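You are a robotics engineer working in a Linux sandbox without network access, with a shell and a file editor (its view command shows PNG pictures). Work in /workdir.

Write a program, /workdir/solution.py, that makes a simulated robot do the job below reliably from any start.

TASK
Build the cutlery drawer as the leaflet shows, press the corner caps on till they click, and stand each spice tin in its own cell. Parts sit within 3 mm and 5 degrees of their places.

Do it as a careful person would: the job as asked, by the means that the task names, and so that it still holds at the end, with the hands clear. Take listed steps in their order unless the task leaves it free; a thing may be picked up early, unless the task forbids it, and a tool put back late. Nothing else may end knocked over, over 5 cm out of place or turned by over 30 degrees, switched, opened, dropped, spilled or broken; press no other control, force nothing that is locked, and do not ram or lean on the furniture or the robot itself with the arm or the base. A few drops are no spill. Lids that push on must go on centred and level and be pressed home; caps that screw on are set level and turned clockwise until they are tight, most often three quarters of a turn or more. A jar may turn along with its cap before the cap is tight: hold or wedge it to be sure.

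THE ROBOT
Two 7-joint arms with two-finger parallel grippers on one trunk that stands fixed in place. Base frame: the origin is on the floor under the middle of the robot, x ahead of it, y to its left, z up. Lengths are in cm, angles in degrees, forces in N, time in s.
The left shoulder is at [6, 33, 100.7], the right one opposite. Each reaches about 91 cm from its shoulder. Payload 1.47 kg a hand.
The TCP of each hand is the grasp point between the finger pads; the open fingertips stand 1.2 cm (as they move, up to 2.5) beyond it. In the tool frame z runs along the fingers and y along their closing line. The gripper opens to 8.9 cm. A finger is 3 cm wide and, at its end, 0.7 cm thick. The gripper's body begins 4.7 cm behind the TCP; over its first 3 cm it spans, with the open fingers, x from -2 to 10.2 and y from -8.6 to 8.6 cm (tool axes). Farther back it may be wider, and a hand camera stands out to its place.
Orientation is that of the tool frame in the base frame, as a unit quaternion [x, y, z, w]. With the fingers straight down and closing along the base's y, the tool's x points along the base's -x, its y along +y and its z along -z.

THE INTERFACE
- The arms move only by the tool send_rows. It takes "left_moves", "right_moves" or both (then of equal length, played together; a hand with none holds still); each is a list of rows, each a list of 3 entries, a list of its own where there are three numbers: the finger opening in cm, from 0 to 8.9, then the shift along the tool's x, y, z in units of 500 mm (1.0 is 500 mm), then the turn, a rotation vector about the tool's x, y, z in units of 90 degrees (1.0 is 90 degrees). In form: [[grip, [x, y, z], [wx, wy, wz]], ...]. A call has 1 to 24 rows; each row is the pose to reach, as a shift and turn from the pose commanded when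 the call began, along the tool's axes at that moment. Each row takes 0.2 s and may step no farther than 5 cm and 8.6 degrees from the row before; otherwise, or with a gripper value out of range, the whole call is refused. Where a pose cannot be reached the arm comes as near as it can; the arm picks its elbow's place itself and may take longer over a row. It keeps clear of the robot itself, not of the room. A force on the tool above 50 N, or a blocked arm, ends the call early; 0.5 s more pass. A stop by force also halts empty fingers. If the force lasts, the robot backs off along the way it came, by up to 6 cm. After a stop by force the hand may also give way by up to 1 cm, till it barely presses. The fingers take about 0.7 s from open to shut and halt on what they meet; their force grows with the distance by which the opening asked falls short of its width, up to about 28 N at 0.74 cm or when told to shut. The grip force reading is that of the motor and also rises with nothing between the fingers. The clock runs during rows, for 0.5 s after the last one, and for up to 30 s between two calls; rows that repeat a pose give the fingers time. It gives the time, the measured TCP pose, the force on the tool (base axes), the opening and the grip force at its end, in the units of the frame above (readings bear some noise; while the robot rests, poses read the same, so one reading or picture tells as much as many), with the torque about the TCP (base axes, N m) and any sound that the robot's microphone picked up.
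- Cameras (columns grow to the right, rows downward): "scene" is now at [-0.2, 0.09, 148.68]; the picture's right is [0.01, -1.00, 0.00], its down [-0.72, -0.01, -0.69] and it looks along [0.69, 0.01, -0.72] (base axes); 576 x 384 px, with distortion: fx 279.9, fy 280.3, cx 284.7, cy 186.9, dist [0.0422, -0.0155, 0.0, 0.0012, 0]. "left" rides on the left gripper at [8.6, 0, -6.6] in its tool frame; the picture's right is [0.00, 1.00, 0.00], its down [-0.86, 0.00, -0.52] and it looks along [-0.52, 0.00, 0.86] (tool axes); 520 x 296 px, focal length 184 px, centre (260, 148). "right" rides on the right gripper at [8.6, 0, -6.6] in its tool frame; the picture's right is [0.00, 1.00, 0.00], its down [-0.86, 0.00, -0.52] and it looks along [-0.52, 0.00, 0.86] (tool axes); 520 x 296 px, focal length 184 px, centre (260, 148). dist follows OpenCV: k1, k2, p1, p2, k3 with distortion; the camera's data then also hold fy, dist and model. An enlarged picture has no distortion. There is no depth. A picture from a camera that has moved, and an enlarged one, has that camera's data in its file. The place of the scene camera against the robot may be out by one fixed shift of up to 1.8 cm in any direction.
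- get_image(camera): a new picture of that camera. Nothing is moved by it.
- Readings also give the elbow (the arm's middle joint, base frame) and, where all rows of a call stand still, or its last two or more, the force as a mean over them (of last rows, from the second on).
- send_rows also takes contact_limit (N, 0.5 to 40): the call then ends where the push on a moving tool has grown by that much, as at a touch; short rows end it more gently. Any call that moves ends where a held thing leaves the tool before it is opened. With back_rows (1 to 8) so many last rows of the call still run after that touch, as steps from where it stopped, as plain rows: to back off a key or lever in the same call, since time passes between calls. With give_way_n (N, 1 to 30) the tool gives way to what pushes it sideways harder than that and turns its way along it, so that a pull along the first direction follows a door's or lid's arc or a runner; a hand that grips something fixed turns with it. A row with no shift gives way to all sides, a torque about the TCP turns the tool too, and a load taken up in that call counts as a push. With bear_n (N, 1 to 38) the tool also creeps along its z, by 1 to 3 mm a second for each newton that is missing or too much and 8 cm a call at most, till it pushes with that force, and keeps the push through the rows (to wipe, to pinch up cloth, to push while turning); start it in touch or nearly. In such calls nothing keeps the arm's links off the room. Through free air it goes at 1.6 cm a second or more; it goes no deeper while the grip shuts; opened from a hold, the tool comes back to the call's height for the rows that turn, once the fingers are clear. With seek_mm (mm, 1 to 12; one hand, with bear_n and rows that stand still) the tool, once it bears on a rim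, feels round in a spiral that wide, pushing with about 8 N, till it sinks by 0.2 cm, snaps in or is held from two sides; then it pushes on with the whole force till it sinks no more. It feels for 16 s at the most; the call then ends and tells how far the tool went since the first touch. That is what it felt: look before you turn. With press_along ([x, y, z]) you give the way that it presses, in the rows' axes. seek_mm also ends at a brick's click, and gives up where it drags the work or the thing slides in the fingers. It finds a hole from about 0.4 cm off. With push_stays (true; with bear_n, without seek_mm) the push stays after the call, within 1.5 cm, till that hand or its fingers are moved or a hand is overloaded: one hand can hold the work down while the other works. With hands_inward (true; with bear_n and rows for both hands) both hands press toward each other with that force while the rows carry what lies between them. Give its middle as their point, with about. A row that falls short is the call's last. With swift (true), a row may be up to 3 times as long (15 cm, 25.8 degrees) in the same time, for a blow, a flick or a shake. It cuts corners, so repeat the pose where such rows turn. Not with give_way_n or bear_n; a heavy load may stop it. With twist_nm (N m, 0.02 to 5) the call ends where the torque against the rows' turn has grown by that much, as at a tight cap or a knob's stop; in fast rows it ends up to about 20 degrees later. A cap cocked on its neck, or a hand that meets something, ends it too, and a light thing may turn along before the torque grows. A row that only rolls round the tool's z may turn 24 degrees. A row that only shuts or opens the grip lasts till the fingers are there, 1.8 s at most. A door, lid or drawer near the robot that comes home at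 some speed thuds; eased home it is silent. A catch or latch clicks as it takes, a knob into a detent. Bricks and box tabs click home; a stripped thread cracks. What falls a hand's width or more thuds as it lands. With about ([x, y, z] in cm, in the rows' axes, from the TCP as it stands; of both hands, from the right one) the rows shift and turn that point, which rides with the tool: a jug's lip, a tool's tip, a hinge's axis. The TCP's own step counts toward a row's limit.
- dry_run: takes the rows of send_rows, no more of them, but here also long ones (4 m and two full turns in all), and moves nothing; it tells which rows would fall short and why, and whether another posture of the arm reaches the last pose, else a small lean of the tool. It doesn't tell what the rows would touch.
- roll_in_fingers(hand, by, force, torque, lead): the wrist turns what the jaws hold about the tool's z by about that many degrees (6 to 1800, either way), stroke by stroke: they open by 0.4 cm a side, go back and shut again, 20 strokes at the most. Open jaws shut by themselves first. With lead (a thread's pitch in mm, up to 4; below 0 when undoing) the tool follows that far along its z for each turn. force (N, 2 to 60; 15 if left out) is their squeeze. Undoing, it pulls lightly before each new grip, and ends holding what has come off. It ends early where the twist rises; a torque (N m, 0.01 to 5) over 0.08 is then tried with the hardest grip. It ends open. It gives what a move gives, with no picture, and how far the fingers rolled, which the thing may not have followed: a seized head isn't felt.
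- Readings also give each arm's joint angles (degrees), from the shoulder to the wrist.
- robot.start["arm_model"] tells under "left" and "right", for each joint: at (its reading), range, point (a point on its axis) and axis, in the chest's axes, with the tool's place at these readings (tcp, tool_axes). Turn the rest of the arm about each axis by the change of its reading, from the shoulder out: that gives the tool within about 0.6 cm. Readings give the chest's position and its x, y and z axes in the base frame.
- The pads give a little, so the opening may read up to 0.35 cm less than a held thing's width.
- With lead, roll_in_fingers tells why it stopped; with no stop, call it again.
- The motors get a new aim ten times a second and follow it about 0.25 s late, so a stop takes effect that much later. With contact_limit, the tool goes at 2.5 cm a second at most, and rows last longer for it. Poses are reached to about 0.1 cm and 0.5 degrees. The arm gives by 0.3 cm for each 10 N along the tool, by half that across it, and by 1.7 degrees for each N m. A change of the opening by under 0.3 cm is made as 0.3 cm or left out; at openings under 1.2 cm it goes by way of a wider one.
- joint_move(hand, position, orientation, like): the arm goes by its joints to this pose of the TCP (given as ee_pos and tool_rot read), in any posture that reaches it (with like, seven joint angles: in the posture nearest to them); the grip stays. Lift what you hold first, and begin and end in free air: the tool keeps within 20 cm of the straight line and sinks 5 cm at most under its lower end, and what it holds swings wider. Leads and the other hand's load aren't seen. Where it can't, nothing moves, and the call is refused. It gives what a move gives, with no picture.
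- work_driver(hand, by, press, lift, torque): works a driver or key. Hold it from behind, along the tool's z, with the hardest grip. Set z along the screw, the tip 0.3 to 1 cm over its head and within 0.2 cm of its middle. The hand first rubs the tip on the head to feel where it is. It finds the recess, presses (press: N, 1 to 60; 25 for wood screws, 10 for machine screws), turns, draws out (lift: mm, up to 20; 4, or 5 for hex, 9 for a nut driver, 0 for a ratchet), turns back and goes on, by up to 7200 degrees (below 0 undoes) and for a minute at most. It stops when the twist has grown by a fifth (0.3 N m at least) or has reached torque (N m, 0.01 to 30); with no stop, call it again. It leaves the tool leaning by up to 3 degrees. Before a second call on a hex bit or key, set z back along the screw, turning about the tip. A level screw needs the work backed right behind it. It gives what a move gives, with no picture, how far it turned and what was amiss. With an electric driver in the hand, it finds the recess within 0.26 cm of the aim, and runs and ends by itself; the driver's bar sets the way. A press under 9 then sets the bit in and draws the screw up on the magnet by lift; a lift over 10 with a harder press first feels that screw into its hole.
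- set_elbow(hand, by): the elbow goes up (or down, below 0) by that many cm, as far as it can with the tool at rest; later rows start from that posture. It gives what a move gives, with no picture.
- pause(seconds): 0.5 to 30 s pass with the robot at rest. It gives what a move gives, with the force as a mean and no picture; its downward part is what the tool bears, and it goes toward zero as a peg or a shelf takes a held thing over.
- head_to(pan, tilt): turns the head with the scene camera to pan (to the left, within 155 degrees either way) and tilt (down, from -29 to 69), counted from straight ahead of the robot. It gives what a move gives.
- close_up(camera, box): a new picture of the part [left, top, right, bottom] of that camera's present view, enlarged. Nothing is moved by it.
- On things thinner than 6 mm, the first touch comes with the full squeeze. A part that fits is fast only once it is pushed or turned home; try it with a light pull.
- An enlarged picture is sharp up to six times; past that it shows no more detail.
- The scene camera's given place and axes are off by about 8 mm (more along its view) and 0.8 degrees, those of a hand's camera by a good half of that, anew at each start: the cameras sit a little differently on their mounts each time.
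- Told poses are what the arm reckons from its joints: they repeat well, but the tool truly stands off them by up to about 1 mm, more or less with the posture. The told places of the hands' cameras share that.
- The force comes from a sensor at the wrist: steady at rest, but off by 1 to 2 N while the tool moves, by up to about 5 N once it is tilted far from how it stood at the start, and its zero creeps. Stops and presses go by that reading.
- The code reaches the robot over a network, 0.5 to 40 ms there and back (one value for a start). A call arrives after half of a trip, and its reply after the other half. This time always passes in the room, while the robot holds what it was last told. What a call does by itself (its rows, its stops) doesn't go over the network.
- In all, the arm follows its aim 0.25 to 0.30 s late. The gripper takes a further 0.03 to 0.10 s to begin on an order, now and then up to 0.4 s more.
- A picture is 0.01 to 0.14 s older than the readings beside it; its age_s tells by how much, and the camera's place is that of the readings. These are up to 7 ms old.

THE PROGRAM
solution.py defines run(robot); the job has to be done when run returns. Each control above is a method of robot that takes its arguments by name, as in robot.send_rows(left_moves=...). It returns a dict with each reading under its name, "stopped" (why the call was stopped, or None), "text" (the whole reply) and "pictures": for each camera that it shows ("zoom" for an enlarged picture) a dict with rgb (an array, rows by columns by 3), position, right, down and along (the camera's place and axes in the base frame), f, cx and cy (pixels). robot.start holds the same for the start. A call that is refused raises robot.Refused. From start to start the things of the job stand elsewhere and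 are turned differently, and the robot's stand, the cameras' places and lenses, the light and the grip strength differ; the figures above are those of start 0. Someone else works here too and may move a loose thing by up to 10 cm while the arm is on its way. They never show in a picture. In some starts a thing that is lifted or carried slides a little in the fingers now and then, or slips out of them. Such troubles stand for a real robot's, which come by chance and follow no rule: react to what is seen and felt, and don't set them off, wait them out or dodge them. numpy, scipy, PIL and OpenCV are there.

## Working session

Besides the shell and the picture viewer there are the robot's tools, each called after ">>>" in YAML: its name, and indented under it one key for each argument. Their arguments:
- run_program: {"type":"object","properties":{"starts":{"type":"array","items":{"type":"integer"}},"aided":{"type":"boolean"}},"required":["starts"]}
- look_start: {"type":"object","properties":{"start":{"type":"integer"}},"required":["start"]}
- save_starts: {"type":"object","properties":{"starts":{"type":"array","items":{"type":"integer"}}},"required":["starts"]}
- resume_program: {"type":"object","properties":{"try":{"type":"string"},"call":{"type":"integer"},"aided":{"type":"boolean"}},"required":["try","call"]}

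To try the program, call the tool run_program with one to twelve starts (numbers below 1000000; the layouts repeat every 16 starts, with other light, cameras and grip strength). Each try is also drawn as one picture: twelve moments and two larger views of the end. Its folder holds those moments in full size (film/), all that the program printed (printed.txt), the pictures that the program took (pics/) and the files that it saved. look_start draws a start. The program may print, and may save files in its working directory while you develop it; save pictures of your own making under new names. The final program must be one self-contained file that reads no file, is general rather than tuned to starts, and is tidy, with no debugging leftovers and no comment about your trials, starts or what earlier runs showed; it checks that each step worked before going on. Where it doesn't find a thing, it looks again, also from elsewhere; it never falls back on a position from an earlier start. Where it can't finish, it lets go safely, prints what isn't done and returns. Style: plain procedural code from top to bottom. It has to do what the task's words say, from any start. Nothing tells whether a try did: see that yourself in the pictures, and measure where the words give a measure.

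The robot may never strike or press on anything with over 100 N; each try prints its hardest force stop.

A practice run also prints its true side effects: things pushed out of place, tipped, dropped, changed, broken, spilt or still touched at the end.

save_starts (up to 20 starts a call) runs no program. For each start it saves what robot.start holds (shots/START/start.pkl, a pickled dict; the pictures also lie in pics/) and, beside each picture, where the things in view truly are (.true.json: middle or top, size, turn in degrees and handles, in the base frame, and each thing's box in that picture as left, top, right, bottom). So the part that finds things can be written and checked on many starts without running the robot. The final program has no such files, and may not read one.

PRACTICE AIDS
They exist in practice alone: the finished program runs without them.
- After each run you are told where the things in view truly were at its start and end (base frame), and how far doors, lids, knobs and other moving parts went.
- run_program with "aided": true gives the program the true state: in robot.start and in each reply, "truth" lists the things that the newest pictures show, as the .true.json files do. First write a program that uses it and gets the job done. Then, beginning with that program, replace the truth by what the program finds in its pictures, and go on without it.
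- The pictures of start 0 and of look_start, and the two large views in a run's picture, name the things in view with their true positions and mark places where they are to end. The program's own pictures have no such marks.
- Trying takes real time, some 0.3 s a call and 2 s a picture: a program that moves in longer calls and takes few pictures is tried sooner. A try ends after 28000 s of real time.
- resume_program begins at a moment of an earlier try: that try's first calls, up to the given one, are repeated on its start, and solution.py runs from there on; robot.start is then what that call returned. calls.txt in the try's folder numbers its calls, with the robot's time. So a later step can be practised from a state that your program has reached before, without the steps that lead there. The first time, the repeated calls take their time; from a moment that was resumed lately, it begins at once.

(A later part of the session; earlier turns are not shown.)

```bash
cd /workdir; ls; wc -l src/*; cat build.sh; df -h . | tail -1
```

```text
build.sh
cal005.pkl
m1.png
m2.png
mont.py
old
pics
runs
shots
solution.py
src
start0
t1.py
tr.py
  174 src/a_shapes.py
  121 src/b_vision.py
  139 src/c_motion.py
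  204 src/d_look.py
  140 src/e_handle.py
  114 src/f_steps.py
   17 src/g_run.py
   34 src/z_dbg.py
  943 total
#!/bin/bash
# ./build.sh [final | extra.py]
if [ "$1" = final ]; then cat src/[a-g]_*.py | grep -v '#DBG' > solution.py
else cat src/[a-g]_*.py src/z_dbg.py $1 > solution.py; fi
python3 -c "import ast;ast.parse(open('solution.py').read())"; wc -l solution.py; date
/dev/vda        252G  1.7G   80G   3% /
```

```bash
cd /workdir; cat src/a_shapes.py src/b_vision.py
```

```text
"""Builds the cutlery drawer in the leaflet's order and stands the spice tins in its cells.

Lengths are in cm and angles in degrees. A pose is a 4 x 4 matrix. A part's own frame has its
origin in the middle of its underside; the drawer floor's x points to the back, its y to the left.
"""
import cv2
import numpy as np
from scipy.optimize import least_squares
from scipy.spatial.transform import Rotation


# ---------------------------------------------------------------- poses

def frame(x=0.0, y=0.0, z=0.0, yaw=0.0):
    c, s = np.cos(np.radians(yaw)), np.sin(np.radians(yaw))
    return np.array([[c, -s, 0, x], [s, c, 0, y], [0, 0, 1, z], [0, 0, 0, 1.0]])


def twist(six):
    """The pose made of a shift and a rotation vector."""
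    pose = frame(*six[:3])
    pose[:3, :3] = Rotation.from_rotvec(six[3:], degrees=True).as_matrix()
    return pose


def inverse(pose):
    return np.linalg.inv(pose)


def difference(origin, pose):
    """Shift and rotation vector from one pose to another, in the axes of the first."""
    step = inverse(origin) @ pose
    return np.r_[step[:3, 3], Rotation.from_matrix(step[:3, :3]).as_rotvec(degrees=True)]


def moved(pose, points):
    return np.asarray(points) @ pose[:3, :3].T + pose[:3, 3]


def raised(pose, by):
    return frame(z=by) @ pose


def yaw_of(pose):
    return np.degrees(np.arctan2(pose[1, 0], pose[0, 0]))


def wrapped(angle, period=360):
    return (angle + period / 2) % period - period / 2


def tool_pose(point, heading, tilt, roll=0.0):
    """Fingers down and leaning toward the heading by the tilt, with the camera ahead of them."""
    pose = frame(*point)
    pose[:3, :3] = Rotation.from_euler("ZYX", [heading, -tilt, 180 + roll], degrees=True).as_matrix()
    return pose


def tool_angles(pose):
    heading, pitch, roll = Rotation.from_matrix(pose[:3, :3]).as_euler("ZYX", degrees=True)
    return np.array([heading, -pitch, wrapped(roll - 180)])


# ---------------------------------------------------------------- the kit

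FLOOR_TOP = 1.6
WALL_HEIGHT = 6.0
PEG_X, PEG_Y, PEG_HEIGHT = 12.5, 15.0, 3.4
RAIL_X = 6.8
DIVIDER_YS = (7.5, 0.0, -7.5)
SLOT = 0.48
CORNERS = {"back right": (1, -1, 180), "back left": (1, 1, -90),
           "front right": (-1, -1, 90), "front left": (-1, 1, 0)}
TIN_YS = {"paprika": 11.25, "turmeric": 3.75, "basil": -3.75, "pepper": -11.25}


def ring(corners, z):
    points = [(x, y, z) for x, y in corners]
    return list(zip(points, points[1:] + points[:1]))


def rectangle(x0, x1, y0, y1, z):
    return ring([(x0, y0), (x1, y0), (x1, y1), (x0, y1)], z)


def square(half, z, x=0.0, y=0.0):
    return rectangle(x - half, x + half, y - half, y + half, z)


def circle(radius, z):
    angles = np.radians(np.arange(0, 360, 10))
    return ring(radius * np.c_[np.cos(angles), np.sin(angles)], z)


def dots(segments):
    """Points along edges, with their directions; short edges get theirs closer together."""
    rows = []
    for a, b in np.array(segments, float):
        length = np.linalg.norm(b - a)
        count = int(np.clip(length / 0.15, 2, 7 + length / 1.2))
        rows += [np.r_[a + (b - a) * (k + 1) / (count + 1), (b - a) / length] for k in range(count)]
    return np.array(rows)


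def shape(height, outline, boxes, tint, period, more_edges=()):
    """outline runs anticlockwise round the top face; tint is the mix of log red, green and blue
    in which that face outshines the table; period is the turn that leaves the part the same."""
    return {"height": height, "outline": dots(outline), "edges": dots(list(outline) + list(more_edges)),
            "boxes": np.array(boxes, float), "tint": np.array(tint, np.float32), "period": period}


def board(length, notches, tint, period):
    cuts = [-length / 2] + [x + side for x in sorted(notches) for side in (-SLOT, SLOT)] + [length / 2]
    spans = list(zip(cuts[::2], cuts[1::2]))
    outline = [edge for a, b in spans for edge in rectangle(a, b, -0.4, 0.4, WALL_HEIGHT)]
    return shape(WALL_HEIGHT, outline, [(-length / 2, length / 2, -0.4, 0.4, 0, WALL_HEIGHT)], tint, period)


def tin(tint):
    return shape(8.0, circle(2.2, 8.0), [(-2.2, 2.2, -0.9, 0.9, 0, 8), (-0.9, 0.9, -2.2, 2.2, 0, 8),
                                         (-1.7, 1.7, -1.7, 1.7, 0, 8)], tint, 10)


PEGS = [(sx * PEG_X, sy * PEG_Y) for sx, sy, _ in CORNERS.values()]
POST_SECTION = [(-1.3, -1.3), (-SLOT, -1.3), (-SLOT, -0.65), (SLOT, -0.65), (SLOT, -1.3), (1.3, -1.3),
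                (1.3, -SLOT), (0.65, -SLOT), (0.65, SLOT), (1.3, SLOT), (1.3, 1.3), (-1.3, 1.3)]
SHAPES = {
    "floor": shape(FLOOR_TOP, rectangle(-14, 14, -16.5, 16.5, FLOOR_TOP),
                   [(-14, 14, -16.5, 16.5, 0, FLOOR_TOP)]
                   + [(x - 0.4, x + 0.4, y - 0.4, y + 0.4, 0, FLOOR_TOP + PEG_HEIGHT) for x, y in PEGS],
                   (0.5, 0, 0.5), 180,
                   [edge for x, y in PEGS for edge in square(0.2, FLOOR_TOP + PEG_HEIGHT, x, y)]),
    "post": shape(WALL_HEIGHT, ring(POST_SECTION, WALL_HEIGHT),
                  [(-1.3, 0.65, -0.65, 1.3, 0, 6), (0.65, 1.3, SLOT, 1.3, 0, 6),
                   (-1.3, -SLOT, -1.3, -0.65, 0, 6), (SLOT, 1.3, -1.3, -SLOT, 0, 6),
                   (-0.6, 0.6, -0.6, 0.6, 6, 6.9)],
                  (1, -1, 1), 360, square(0.45, 6.9) + ring(POST_SECTION, 0)
                  + [((x, y, 0), (x, y, 6)) for x, y in POST_SECTION if max(abs(x), abs(y)) > 1]),
    "cap": shape(1.3, square(1.3, 1.3), [(-1.3, 1.3, -1.3, 1.3, 0, 1.3)], (1, -2.1, 1), 90,
                 square(1.3, 0)),
    "long wall": board(28.5, DIVIDER_YS, (1, -1, 1), 180),
    "short wall": board(23.5, [RAIL_X], (1, -1, 1), 360),
    "rail": board(30.8, DIVIDER_YS, (1.8, -0.8, 0), 180),
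    "divider": board(25.8, [], (1.8, -0.8, 0), 360),
    "paprika": tin((1, -1, 0)),
    "turmeric": tin((0.5, 0.5, -1)),
    "basil": tin((-1.2, 1.4, -0.4)),
    "pepper": tin((1, -2.1, 1)),
}
BOARDS = ("long wall", "short wall", "rail", "divider")


# ---------------------------------------------------------------- the hand

SIDE = {"left": 1, "right": -1}
WIDE_OPEN = 8.9
CAMERA_MOUNT = twist([8.645, 0, -6.62, 0, -31.13, 0]) @ frame(yaw=90)


def fingertip(opening):
    """How far the fingertips stand beyond the TCP; they swing on parallel links."""
    return np.sqrt(5.5 ** 2 - (opening / 2 - 0.9) ** 2) - 3.0


def gripper_boxes(opening):
    tip = fingertip(opening)
    boxes = [(-2, 2, -5, 5, -8, -4.7), (-3, 3, -5, 5, -12, -8), (-3.8, 3.8, -4.5, 4.5, -22, -12)]
    for half, inner, outer, top, bottom in ((1.55, 0, 0.7, 1, 0), (1.55, 0, 1.25, 3.9, 1),
                                            (1.5, 0.2, 1.8, 4.7, 3.2), (1.3, 0, 3.0, 7, 4.0),
                                            (1.0, 0, 4.3, 8, 5.2)):
        for side in (1, -1):
            ys = sorted(side * (opening / 2 + y) for y in (inner, outer))
            boxes.append((-half, half, *ys, tip - top, tip - bottom))
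    return np.array(boxes)


# ---------------------------------------------------------------- pictures
# A picture holds rgb, f, centre (in array coordinates), camera (its pose) and fingers (the pose
# and boxes of the gripper that took it). A solid is such a pair of a pose and boxes.

def project(picture, points):
    local = moved(inverse(picture["camera"]), points)
    return local[..., :2] / np.maximum(local[..., 2:], 0.5) * picture["f"] + picture["centre"]


def in_sight(picture, points, solids):
    """Which points lie inside the picture and behind none of the solids."""
    size = np.array(picture["rgb"].shape[1::-1])
    pixels = project(picture, points)
    seen = np.all((pixels > 3) & (pixels < size - 4), axis=1)
    hand_pose, hand_boxes = picture["fingers"]
    for pose, boxes, margin in [(hand_pose, hand_boxes, 0.08)] + [(p, b, -0.03) for p, b in solids]:
        eye = moved(inverse(pose), picture["camera"][:3, 3])
        rays = moved(inverse(pose), points) - eye + 1e-9
        for box in boxes:
            a, b = (box[::2] - margin - eye) / rays, (box[1::2] + margin - eye) / rays
            enter, leave = np.minimum(a, b).max(axis=1), np.maximum(a, b).min(axis=1)
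            seen &= (enter > leave) | (enter > 1) | (leave < 0)
    return seen


def colours_at(picture, pixels):
    pixels = pixels.astype(np.float32)
    return cv2.remap(picture["rgb"], pixels[..., 0], pixels[..., 1], cv2.INTER_CUBIC,
                     borderMode=cv2.BORDER_REPLICATE)


def trace_edges(picture, pose, edges, reach, solids, tint=None):
    """Looks across each visible edge point, up to reach pixels, for the edge in the picture."""
    edges = edges[in_sight(picture, moved(pose, edges[:, :3]), solids)]
    pixels = project(picture, moved(pose, edges[:, :3]))
    along = project(picture, moved(pose, edges[:, :3] + 0.01 * edges[:, 3:])) - pixels
    along /= np.linalg.norm(along, axis=1, keepdims=True) + 1e-12
    across = np.c_[-along[:, 1], along[:, 0]]
    if not len(edges):
        return edges, pixels, across, np.zeros(0, bool)
    steps = np.arange(-reach - 1.5, reach + 1.6, 0.5)
    lines = pixels[:, None] + steps[:, None] * across[:, None]
    profile = sum(colours_at(picture, lines + k * along[:, None]) for k in (-1.5, -0.5, 0.5, 1.5)) / 4
    slope, steps = profile[:, :-4] - profile[:, 4:], steps[2:-2]
    strength = np.linalg.norm(slope, axis=2) if tint is None else np.maximum(slope @ tint, 0)
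    before, middle, after = strength[:, :-2], strength[:, 1:-1], strength[:, 2:]
    merit = np.sqrt(middle) * ((middle >= before) & (middle > after)) / (1 + (steps[1:-1] / reach) ** 2 / 2)
    best = np.arange(len(edges)), merit.argmax(axis=1)
    bend = np.minimum(before[best] - 2 * middle[best] + after[best], -1e-6)
    offset = steps[1:-1][best[1]] + np.clip((before[best] - after[best]) / bend / 4, -0.5, 0.5)
    return edges, pixels + offset[:, None] * across, across, (merit[best] > 0) & (middle[best] > 9)


def edge_errors(picture, pose, trace):
    edges, pixels, across, found = trace
    return np.sum((project(picture, moved(pose, edges[:, :3])) - pixels) * across, axis=1)[found]


def fit(pictures, edges, boxes, guess, slack, reach, solids=()):
    """Moves a model till its edges lie on those of the pictures. slack tells how far it is likely
    to be off along and about its own axes. Gives the pose and the share of edge points that agree."""
    six, slack = np.zeros(6), np.array(slack, float)
    scales = [p["f"] / max(np.median(moved(inverse(p["camera"]) @ guess, edges[:, :3])[:, 2]), 5)
              for p in pictures]
    for width in (reach, reach / 2, reach / 4, 0, 0):
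        pose = guess @ twist(six * slack)
        reaches = [max(2.5, width * scale) for scale in scales]
        traces = [trace_edges(p, pose, edges, r, [(pose, boxes), *solids]) for p, r in zip(pictures, reaches)]
        noise = np.concatenate([np.full(t[3].sum(), r / 4) for t, r in zip(traces, reaches)])
        if len(noise) < 6:
            return guess, 0.0
        for _ in range(5):
            poses = [guess @ twist((six + nudge) * slack) for nudge in np.vstack([np.zeros(6), np.eye(6) / 100])]
            errors = np.array([np.concatenate([edge_errors(p, pose, t) for p, t in zip(pictures, traces)])
                               for pose in poses])
            slopes = (errors[1:] - errors[0]) * 100
            weighted = slopes / (noise ** 2 + errors[0] ** 2) / 4
            six -= np.linalg.solve(weighted @ slopes.T + np.eye(6), weighted @ errors[0] + six)
    return guess @ twist(six * slack), np.sum(abs(errors[0]) < 1.3) / sum(len(t[3]) for t in traces)


def search(picture, kind, foot, yaws, around, radius, count, cell=0.1):
    """Slides the outline of a standing part's top over the picture, as seen from straight above.
    Gives the best places as (score, pose)."""
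    form = SHAPES[kind]
    points, directions = form["outline"][:, :3], form["outline"][:, 3:]
    lengthwise = abs(directions[:, 0]) > abs(directions[:, 1])
    directions = directions / np.where(lengthwise, 2 * lengthwise.sum(), 2 * (~lengthwise).sum())[:, None]
    rim = int(np.linalg.norm(points[:, :2], axis=1).max() / cell) + 2
    half = int(radius / cell)
    axis = np.arange(-half - rim, half + rim + 1) * cell
    plane = np.dstack([*np.meshgrid(around[0] + axis, around[1] + axis),
                       np.full((len(axis),) * 2, foot + form["height"])])
    grain = cell * picture["f"] / (picture["camera"][2, 3] - plane[0, 0, 2])
    tinted = 100 * np.log(picture["rgb"] + 20) @ form["tint"]
    smooth = dict(picture, rgb=cv2.GaussianBlur(tinted, (0, 0), max(0.5, 0.8 * grain)))
    flat = colours_at(smooth, project(picture, plane))
    coarse = plane[2::4, 2::4]
    seen = in_sight(picture, coarse.reshape(-1, 3), []).reshape(coarse.shape[:2])
    slope = np.dstack(np.gradient(flat)[::-1])
    slope *= (cv2.resize(seen.astype(np.float32), flat.shape) / (np.linalg.norm(slope, axis=2) + 4))[..., None]
    slope_x, slope_y = cv2.split(cv2.GaussianBlur(slope, (0, 0), 0.6))
    best, best_yaw = np.full((2 * half + 1,) * 2, -1.0), np.zeros((2 * half + 1,) * 2)
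    for yaw in yaws:
        score = np.zeros(best.shape, np.float32)
        turn = frame(yaw=yaw)
        for (u, v), (dx, dy, _) in zip(np.rint(moved(turn, points)[:, :2] / cell).astype(int) + rim,
                                       moved(turn, directions).tolist()):
            window = np.s_[v:v + len(score), u:u + len(score)]
            score += dx * slope_y[window] - dy * slope_x[window]
        best_yaw[score > best] = yaw
        best = np.maximum(best, score)
    places = []
    for _ in range(count):
        v, u = np.unravel_index(best.argmax(), best.shape)
        places.append((best[v, u], frame(*plane[v + rim, u + rim, :2], foot, best_yaw[v, u])))
        extent = np.maximum(points[:, :2].max(axis=0) * 1.4, 2) / cell
        cv2.ellipse(best, ((int(u), int(v)), tuple(2 * extent), best_yaw[v, u]), -1, -1)
    return places
```

```bash
cd /workdir; cat src/c_motion.py src/d_look.py
```

```text
# ---------------------------------------------------------------- moving the arms

CRUISE = 17.5       # TCP height over the table at which a carried part clears everything
state = {}          # the robot, its latest readings and all that has been found out so far


class Setback(Exception):
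    """A step did not work; it may be tried again."""


def call(control, **arguments):
    reply = getattr(state["robot"], control)(**arguments)
    state["reading"].update(reply)
    dbg_call(control, arguments, reply)  #DBG
    return reply


def reading(hand, name):
    return np.array(state["reading"][f"{hand}_{name}"], float)


def hand_pose(hand):
    pose = frame(*reading(hand, "ee_pos"))
    pose[:3, :3] = Rotation.from_quat(reading(hand, "tool_rot")).as_matrix()
    return pose


def shoulder(hand):
    return np.add(state["reading"]["chest position"], state["reading"]["arm_model"][hand]["point"][0])


def strain(hand, pose):
    """How awkward a pose is for the arm; infinite where it is out of reach."""
    flange = pose[:3, 3] - 24.7 * pose[:3, 2] - shoulder(hand)
    along = flange @ pose[:3, 2]
    wrist = np.hypot(along, np.sqrt(flange @ flange - along ** 2) - 7.6)
    turn = abs(wrapped(yaw_of(pose) - np.degrees(np.arctan2(flange[1], flange[0]))))
    if not 24 < wrist < 64.3 or turn > 125:
        return np.inf
    return max(0, wrist - 57) ** 2 / 8 + max(0, 44 - wrist) ** 2 / 40 + max(0, turn - 70) ** 2 / 500


def line(start, goal, pace=4.5):
    """Poses on the straight way to the goal, in steps that begin and end gently."""
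    shift, angles = goal[:3, 3] - start[:3, 3], tool_angles(start)
    turn = tool_angles(goal) - angles
    count = int(np.ceil(max(np.linalg.norm(shift) / pace, np.linalg.norm(turn) / 7.5, 1)))
    steps = np.cumsum([1] if count == 1 else [0.5] + [1] * (count - 1) + [0.5]) / count
    return [tool_pose(start[:3, 3] + s * shift, *(angles + s * turn)) for s in steps]


def follow(paths, **options):
    """Plays paths of equal length, each beginning at its hand's present pose. Tells why it stopped."""
    length = min(len(path) for path in paths.values())
    for first in range(0, length - 1, 22):
        moves = {}
        for hand, path in paths.items():
            steps = [difference(path[first], pose) for pose in path[first + 1:first + 23]]
            moves[f"{hand}_moves"] = [[state["opening"][hand], list(s[:3] / 50), list(s[3:] / 90)] for s in steps]
        stopped = call("send_rows", **moves, **options)["stopped"]
        if stopped:
            return stopped
    return None


def glide(hand, *goals, pace=4.5, rest=0, **options):
    path = [hand_pose(hand)]
    for goal in goals:
        path += line(path[-1], goal, pace)
    return follow({hand: path + path[-1:] * rest}, **options)


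def move(hand, *goals, **options):
    """A move through free air, which nothing should stop."""
    stopped = glide(hand, *goals, **options)
    if stopped:
        raise Setback(f"the {hand} arm was stopped: {stopped}")


def trim(hand, goal):
    """Takes out what is left of a pose error; the arm's aim moves in whole millimetres."""
    for _ in range(3):
        now = hand_pose(hand)
        shift = np.round(goal[:3, 3] - now[:3, 3], 1)
        askew = np.abs(difference(now, goal)[3:]).max() > 0.35
        if not askew and np.abs(goal[:3, 3] - now[:3, 3]).max() < 0.065:
            return
        aim = (goal if askew else now).copy()
        aim[:3, 3] = now[:3, 3] + shift
        move(hand, aim, rest=1)
    if np.abs(difference(hand_pose(hand), goal) / [1, 1, 1, 4, 4, 4]).max() > 0.4:
        raise Setback(f"the {hand} arm does not reach its goal")


def set_opening(hand, opening):
    state["opening"][hand] = opening
    glide(hand, rest=2)


def at_cruise(pose):
    return raised(pose, max(0, state["table"] + CRUISE - pose[2, 3]))


def untangle(hand):
    """Brings the arm back to its plain posture, elbow up, where it has wound away from that."""
    joints = np.abs(reading(hand, "joint angles"))
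    if max(joints[0], joints[2], joints[4]) < 105 and joints[6] < 130:
        return
    move(hand, at_cruise(hand_pose(hand)), tool_pose([58, 38 * SIDE[hand], state["table"] + 28], 0, 10))
    go_home(hand)


def go_home(hand):
    home = tool_pose([58, 40 * SIDE[hand], hand_pose(hand)[2, 3]], 0, 10)
    try:
        call("joint_move", hand=hand, position=list(home[:3, 3]), like=[0, 0, 0, 115, 0, 55, 0],
             orientation=list(Rotation.from_matrix(home[:3, :3]).as_quat()))
    except state["robot"].Refused as refusal:
        raise Setback(f"the {hand} arm cannot change its posture: {refusal}")


def travel(hand, goal, opening=None):
    """Up to a clear height, across and down to the goal, with the other hand out of the way."""
    other = "left" if hand == "right" else "right"
    if hand_pose(other)[1, 3] * SIDE[other] < 28 + max(0, goal[1, 3] * SIDE[other]):
        park(other)
    if opening is not None and opening != state["opening"][hand]:
        if hand_pose(hand)[2, 3] < state["table"] + CRUISE - 4:
            move(hand, at_cruise(hand_pose(hand)))
        state["opening"][hand] = opening
    now = hand_pose(hand)
    low = [at_cruise(pose) for pose in (now, goal) if pose[2, 3] < state["table"] + CRUISE - 0.5]
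    move(hand, *low, goal, rest=4)


def park(hand):
    move(hand, at_cruise(hand_pose(hand)), tool_pose([60, 46 * SIDE[hand], state["table"] + 25], 0, 15))


# ---------------------------------------------------------------- finding things
# A thing is a dict with its kind and pose. state["loose"] lists those that wait on the table,
# state["built"] holds those in the drawer by name, with poses in the frame of its floor.

RACK_BASE = 0.4
RACK_BOXES = np.array([(-6, 6, -2.1, 2.1, -RACK_BASE, 1.6)])
LEVEL = (0.01, 0.01)
LOOKOUTS = [(68, 23), (68, 31), (57, 38), (70, 42), (85, 36), (55, 24), (84, 22), (60, 49), (78, 49)]


def take_picture(hand, points=None, margin=1.0):
    """A picture by the hand's camera; with points, one enlarged round them."""
    if points is None:
        shot = call("get_image", camera=hand)["pictures"][hand]
    else:
        lens = state["robot"].start["pictures"][hand]
        size = np.array(lens["rgb"].shape[1::-1], float)
        view = {"camera": hand_pose(hand) @ state["mount"][hand], "f": lens["f"], "centre": [lens["cx"], lens["cy"]]}
        spread = np.reshape(points, (-1, 1, 3)) + margin * np.vstack([np.eye(3), -np.eye(3)])
        pixels = np.clip(project(view, spread).reshape(-1, 2), 0, size)
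        half = size / 2 * np.clip((np.ptp(pixels, axis=0) / size).max(), 1 / 5, 0.9)
        middle = np.clip((pixels.min(axis=0) + pixels.max(axis=0)) / 2, half, size - half)
        shot = call("close_up", camera=hand, box=np.r_[middle - half, middle + half].tolist())["pictures"]["zoom"]
    tool = hand_pose(hand)
    axes = np.array([shot["right"], shot["down"], shot["along"]]).T
    tool[:3, :3] = Rotation.from_matrix(axes @ CAMERA_MOUNT[:3, :3].T).as_matrix()
    return {"rgb": np.asarray(shot["rgb"], np.float32), "f": shot["f"],
            "centre": np.array([shot["cx"], shot["cy"]]) - 0.5, "camera": tool @ state["mount"][hand],
            "fingers": (tool, gripper_boxes(reading(hand, "opening")))}


def look_down(hand, x, y, height, heading=0.0):
    """Puts the camera at a height over a spot of the table, or as near as the arm gets, for a picture."""
    options = []
    for back in (0, 3, 6, 10, 15, 25):
        for tilt in range(22, 56, 3):
            pose = tool_pose([0, 0, 0], heading, tilt)
            toward = shoulder(hand)[:2] - [x, y]
            spot = np.r_[[x, y] + back * toward / np.linalg.norm(toward), state["table"] + height]
            pose[:3, 3] = spot - (pose @ CAMERA_MOUNT)[:3, 3]
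            options.append((strain(hand, pose) + back + abs(tilt - 31) / 5, pose))
    travel(hand, min(options, key=lambda option: option[0])[1], WIDE_OPEN)
    return take_picture(hand)


def find_floor(hand):
    """The rough pose of the bare drawer floor; its known size tells the table's height."""
    for x, y in ((60, 0), (62, 14), (56, -12), (72, 5)):
        move(hand, tool_pose([x, y * SIDE[hand], 102], 0, 28), rest=2)
        picture = take_picture(hand)
        eye = picture["camera"][:3, 3]
        places = [search(picture, "floor", eye[2] - depth, range(-21, 22, 3), eye, 15, 1, cell=0.5)[0]
                  for depth in np.geomspace(27, 52, 27)]
        _, pose = max(places, key=lambda place: place[0])
        pose, share = fit([picture], SHAPES["floor"]["outline"], [], pose, (1, 1, 1, 1, 1, 3), 1.2)
        dbg("floor", max(p[0] for p in places), show(pose), share)  #DBG
        if share > 0.7:
            return frame(*pose[:3, 3], yaw_of(pose))
    raise Setback("the drawer floor was not found")


def calibrate(hand, floor):
    """Finds how the camera sits on the hand, and the floor's exact pose, from several views of the floor."""
    form, pictures = SHAPES["floor"], []
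    for heading, tilt, distance in ((25, 22, 28), (0, 6, 27), (-25, 46, 26), (-60, 28, 23), (-90, 14, 27), (-90, 40, 27)):
        pose = tool_pose([0, 0, 0], heading * SIDE[hand], tilt)
        pose[:3, 3] = moved(floor, [-1, 0, FLOOR_TOP]) - moved(pose @ CAMERA_MOUNT, [0, 0, distance])
        if strain(hand, pose) < np.inf:
            travel(hand, pose, 1.5)
            pictures.append(take_picture(hand))

    def views(values):
        return [dict(p, camera=p["fingers"][0] @ CAMERA_MOUNT @ twist(values[:6])) for p in pictures]

    def errors(values):
        return np.concatenate([edge_errors(p, frame(*values[6:]), t) for p, t in zip(views(values), traces)])

    values = np.r_[np.zeros(6), floor[:3, 3], yaw_of(floor)]
    for reach in (18, 9, 4, 2, 2):
        traces = [trace_edges(p, frame(*values[6:]), form["outline"], reach, [], form["tint"]) for p in views(values)]
        values = least_squares(errors, values, loss="cauchy", f_scale=reach / 6).x
    dbg("calibrate", hand, values, np.median(abs(errors(values))), len(pictures))  #DBG
    if len(pictures) < 4 or np.median(abs(errors(values))) > 0.4:
        raise Setback(f"the {hand} camera's views of the drawer floor disagree")
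    state["mount"][hand] = CAMERA_MOUNT @ twist(values[:6])
    state["drawer"] = frame(*values[6:])
    state["table"] = state["table as seen"][hand] = values[8]


def drawer_solids(without=None):
    return [(state["drawer"] @ part["pose"], SHAPES[part["kind"]]["boxes"])
            for name, part in state["built"].items() if name != without]


def obstacles(without):
    loose = [(thing["pose"], SHAPES[thing["kind"]]["boxes"]) for thing in state["loose"] if thing is not without]
    return loose + [(pose, RACK_BOXES) for pose in state["racks"]] + drawer_solids()


def colour_fits(picture, kind, pose):
    """Whether the top of a lid or cap has the colour of its kind."""
    spots = [(x, y, SHAPES[kind]["height"]) for x in (-0.8, 0, 0.8) for y in (-0.8, 0, 0.8)]
    red, green, blue = np.median(colours_at(picture, project(picture, moved(pose, spots))[None])[0], axis=0) + 10
    dbg("   colour", kind, np.array([red, green, blue]))  #DBG
    dark = green < 1.09 * (red + blue) / 2 and 0.72 < red / blue < 1.42 and green < 165
    return {"paprika": red > 1.7 * green, "turmeric": green > 1.6 * blue and green < red < 1.6 * green,
            "basil": green > 1.5 * red, "pepper": dark, "cap": dark}.get(kind, True)


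def measure(hand, kind, guess, reach, slack, solids=(), wide=None):
    """Fits a part in enlarged pictures, of a board's two halves or of a small part as a whole."""
    form = SHAPES[kind]
    points = form["edges"][:, :3]
    if kind in BOARDS:
        wide = wide or take_picture(hand)
        marks = points[abs(form["edges"][:, 4]) > 0.9]
        marks = marks[in_sight(wide, moved(guess, marks), solids)]
        ends = marks[[marks[:, 0].argmin(), marks[:, 0].argmax()]] if len(marks) else []
        pictures = [wide] + [take_picture(hand, moved(guess, end), 4.0) for end in ends]
    else:
        pictures = [take_picture(hand, moved(guess, points), 0.6 + reach)]
    pose, share = fit(pictures, form["edges"], form["boxes"], guess, slack, reach, solids)
    shares = []
    for across in (False, True):
        edges = form["outline"][(abs(form["outline"][:, 4]) > 0.7) == across]
        traces = [trace_edges(p, pose, edges, 3, [(pose, form["boxes"]), *solids]) for p in pictures]
        agree = sum(np.sum(abs(edge_errors(p, pose, t)) < 2.2) for p, t in zip(pictures, traces))
        shares.append(agree / max(sum(len(t[3]) for t in traces), 4))
    dbg_fit(kind, pictures, form, guess, pose, share, shares, solids)  #DBG
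    return pose, min(shares) * colour_fits(pictures[-1], kind, pose)


def measure_standing(hand, kind, guess, reach, wide=None):
    slack = (0.4, 0.2, 0.05, 1.5, 0.05, 1) if kind in BOARDS else (0.6, 0.6, 0.04, *LEVEL, 8)
    return measure(hand, kind, guess, reach, slack, wide=wide)


def scan(hand, kinds, x, y, radius):
    """Looks down on a spot and renews the list of the loose things of these kinds round it."""
    picture = look_down(hand, x, y, 31 if kinds[0] in BOARDS else 27)
    candidates = []
    for kind in kinds:
        foot = state["table as seen"][hand]
        if kind in BOARDS:
            places = search(picture, kind, foot + RACK_BASE, np.arange(-4, 4.1, 0.5), (x, y), radius, 4)
        else:
            yaws = range(0, SHAPES[kind]["period"], 10)
            places = search(picture, kind, foot, yaws, (x, y), radius, 2 if kind in TIN_YS else 5)
        candidates += [(score, kind, pose) for score, pose in places if score > (0.5 if kind == "post" else 0.37)]
    found = []
    for score, kind, pose in sorted(candidates, key=lambda candidate: -candidate[0]):
        if not any(overlap(thing, pose) for thing in found):
            dbg("  candidate", kind, score, show(pose))  #DBG
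            pose, share = measure_standing(hand, kind, pose, 0.3 if kind in BOARDS else 0.5, picture)
            if share > 0.7:
                found.append({"kind": kind, "pose": pose})
    state["loose"] = found + [thing for thing in state["loose"]
                              if not any(overlap(thing, new["pose"]) for new in found)
                              and not (thing["kind"] in kinds and max(abs(thing["pose"][:2, 3] - [x, y])) < 3)]
    state["racks"] += [thing["pose"] for thing in found if thing["kind"] in BOARDS
                       and all(abs(pose[1, 3] - thing["pose"][1, 3]) > 2 for pose in state["racks"])]
    dbg("scan", x, y, [(t["kind"], show(t["pose"])) for t in found])  #DBG
    return found


def overlap(thing, pose):
    half = SHAPES[thing["kind"]]["outline"][:, :2].max(axis=0)
    return np.all(abs(difference(thing["pose"], pose)[:2]) < half + 1.1)


def loose(kind):
    return [thing for thing in state["loose"] if thing["kind"] == kind]


def survey(hand, wanted):
    """Looks over the hand's side of the table, from one spot after another, till all wanted are seen."""
    spots = LOOKOUTS if next(iter(wanted)) in BOARDS else LOOKOUTS[2:] + LOOKOUTS[:2]
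    for x, y in spots:
        if all(len(loose(kind)) >= count for kind, count in wanted.items()):
            return
        scan(hand, list(wanted), x, y * SIDE[hand], 6.5 if spots is LOOKOUTS else 12)


def track_drawer(hand, pictures):
    """Renews the drawer's pose from the edges of the floor and of all that stands on it."""
    edges, solids = [], drawer_solids()
    for part in state["built"].values():
        own = SHAPES[part["kind"]]["edges" if part["kind"] == "floor" else "outline"]
        edges.append(np.c_[moved(part["pose"], own[:, :3]), own[:, 3:] @ part["pose"][:3, :3].T])
    edges = np.vstack(edges)
    edges = edges[np.any([in_sight(p, moved(state["drawer"], edges[:, :3]), solids) for p in pictures], axis=0)]
    guess = frame(*state["drawer"][:2, 3], state["table as seen"][hand], yaw_of(state["drawer"]))
    pose, share = fit(pictures, edges, [], guess, (0.3, 0.3, 0.03, *LEVEL, 1), 0.5, held_solids(hand))
    dbg_fit("drawer", pictures, {"edges": edges, "boxes": []}, guess, pose, share, [], held_solids(hand))  #DBG
    if share < 0.5:
        raise Setback("the drawer is not where it was")
    state["drawer"] = pose


def held_solids(hand):
    held = state["held"].get(hand)
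    return [(hand_pose(hand) @ held["pose"], SHAPES[held["kind"]]["boxes"])] if held else []
```

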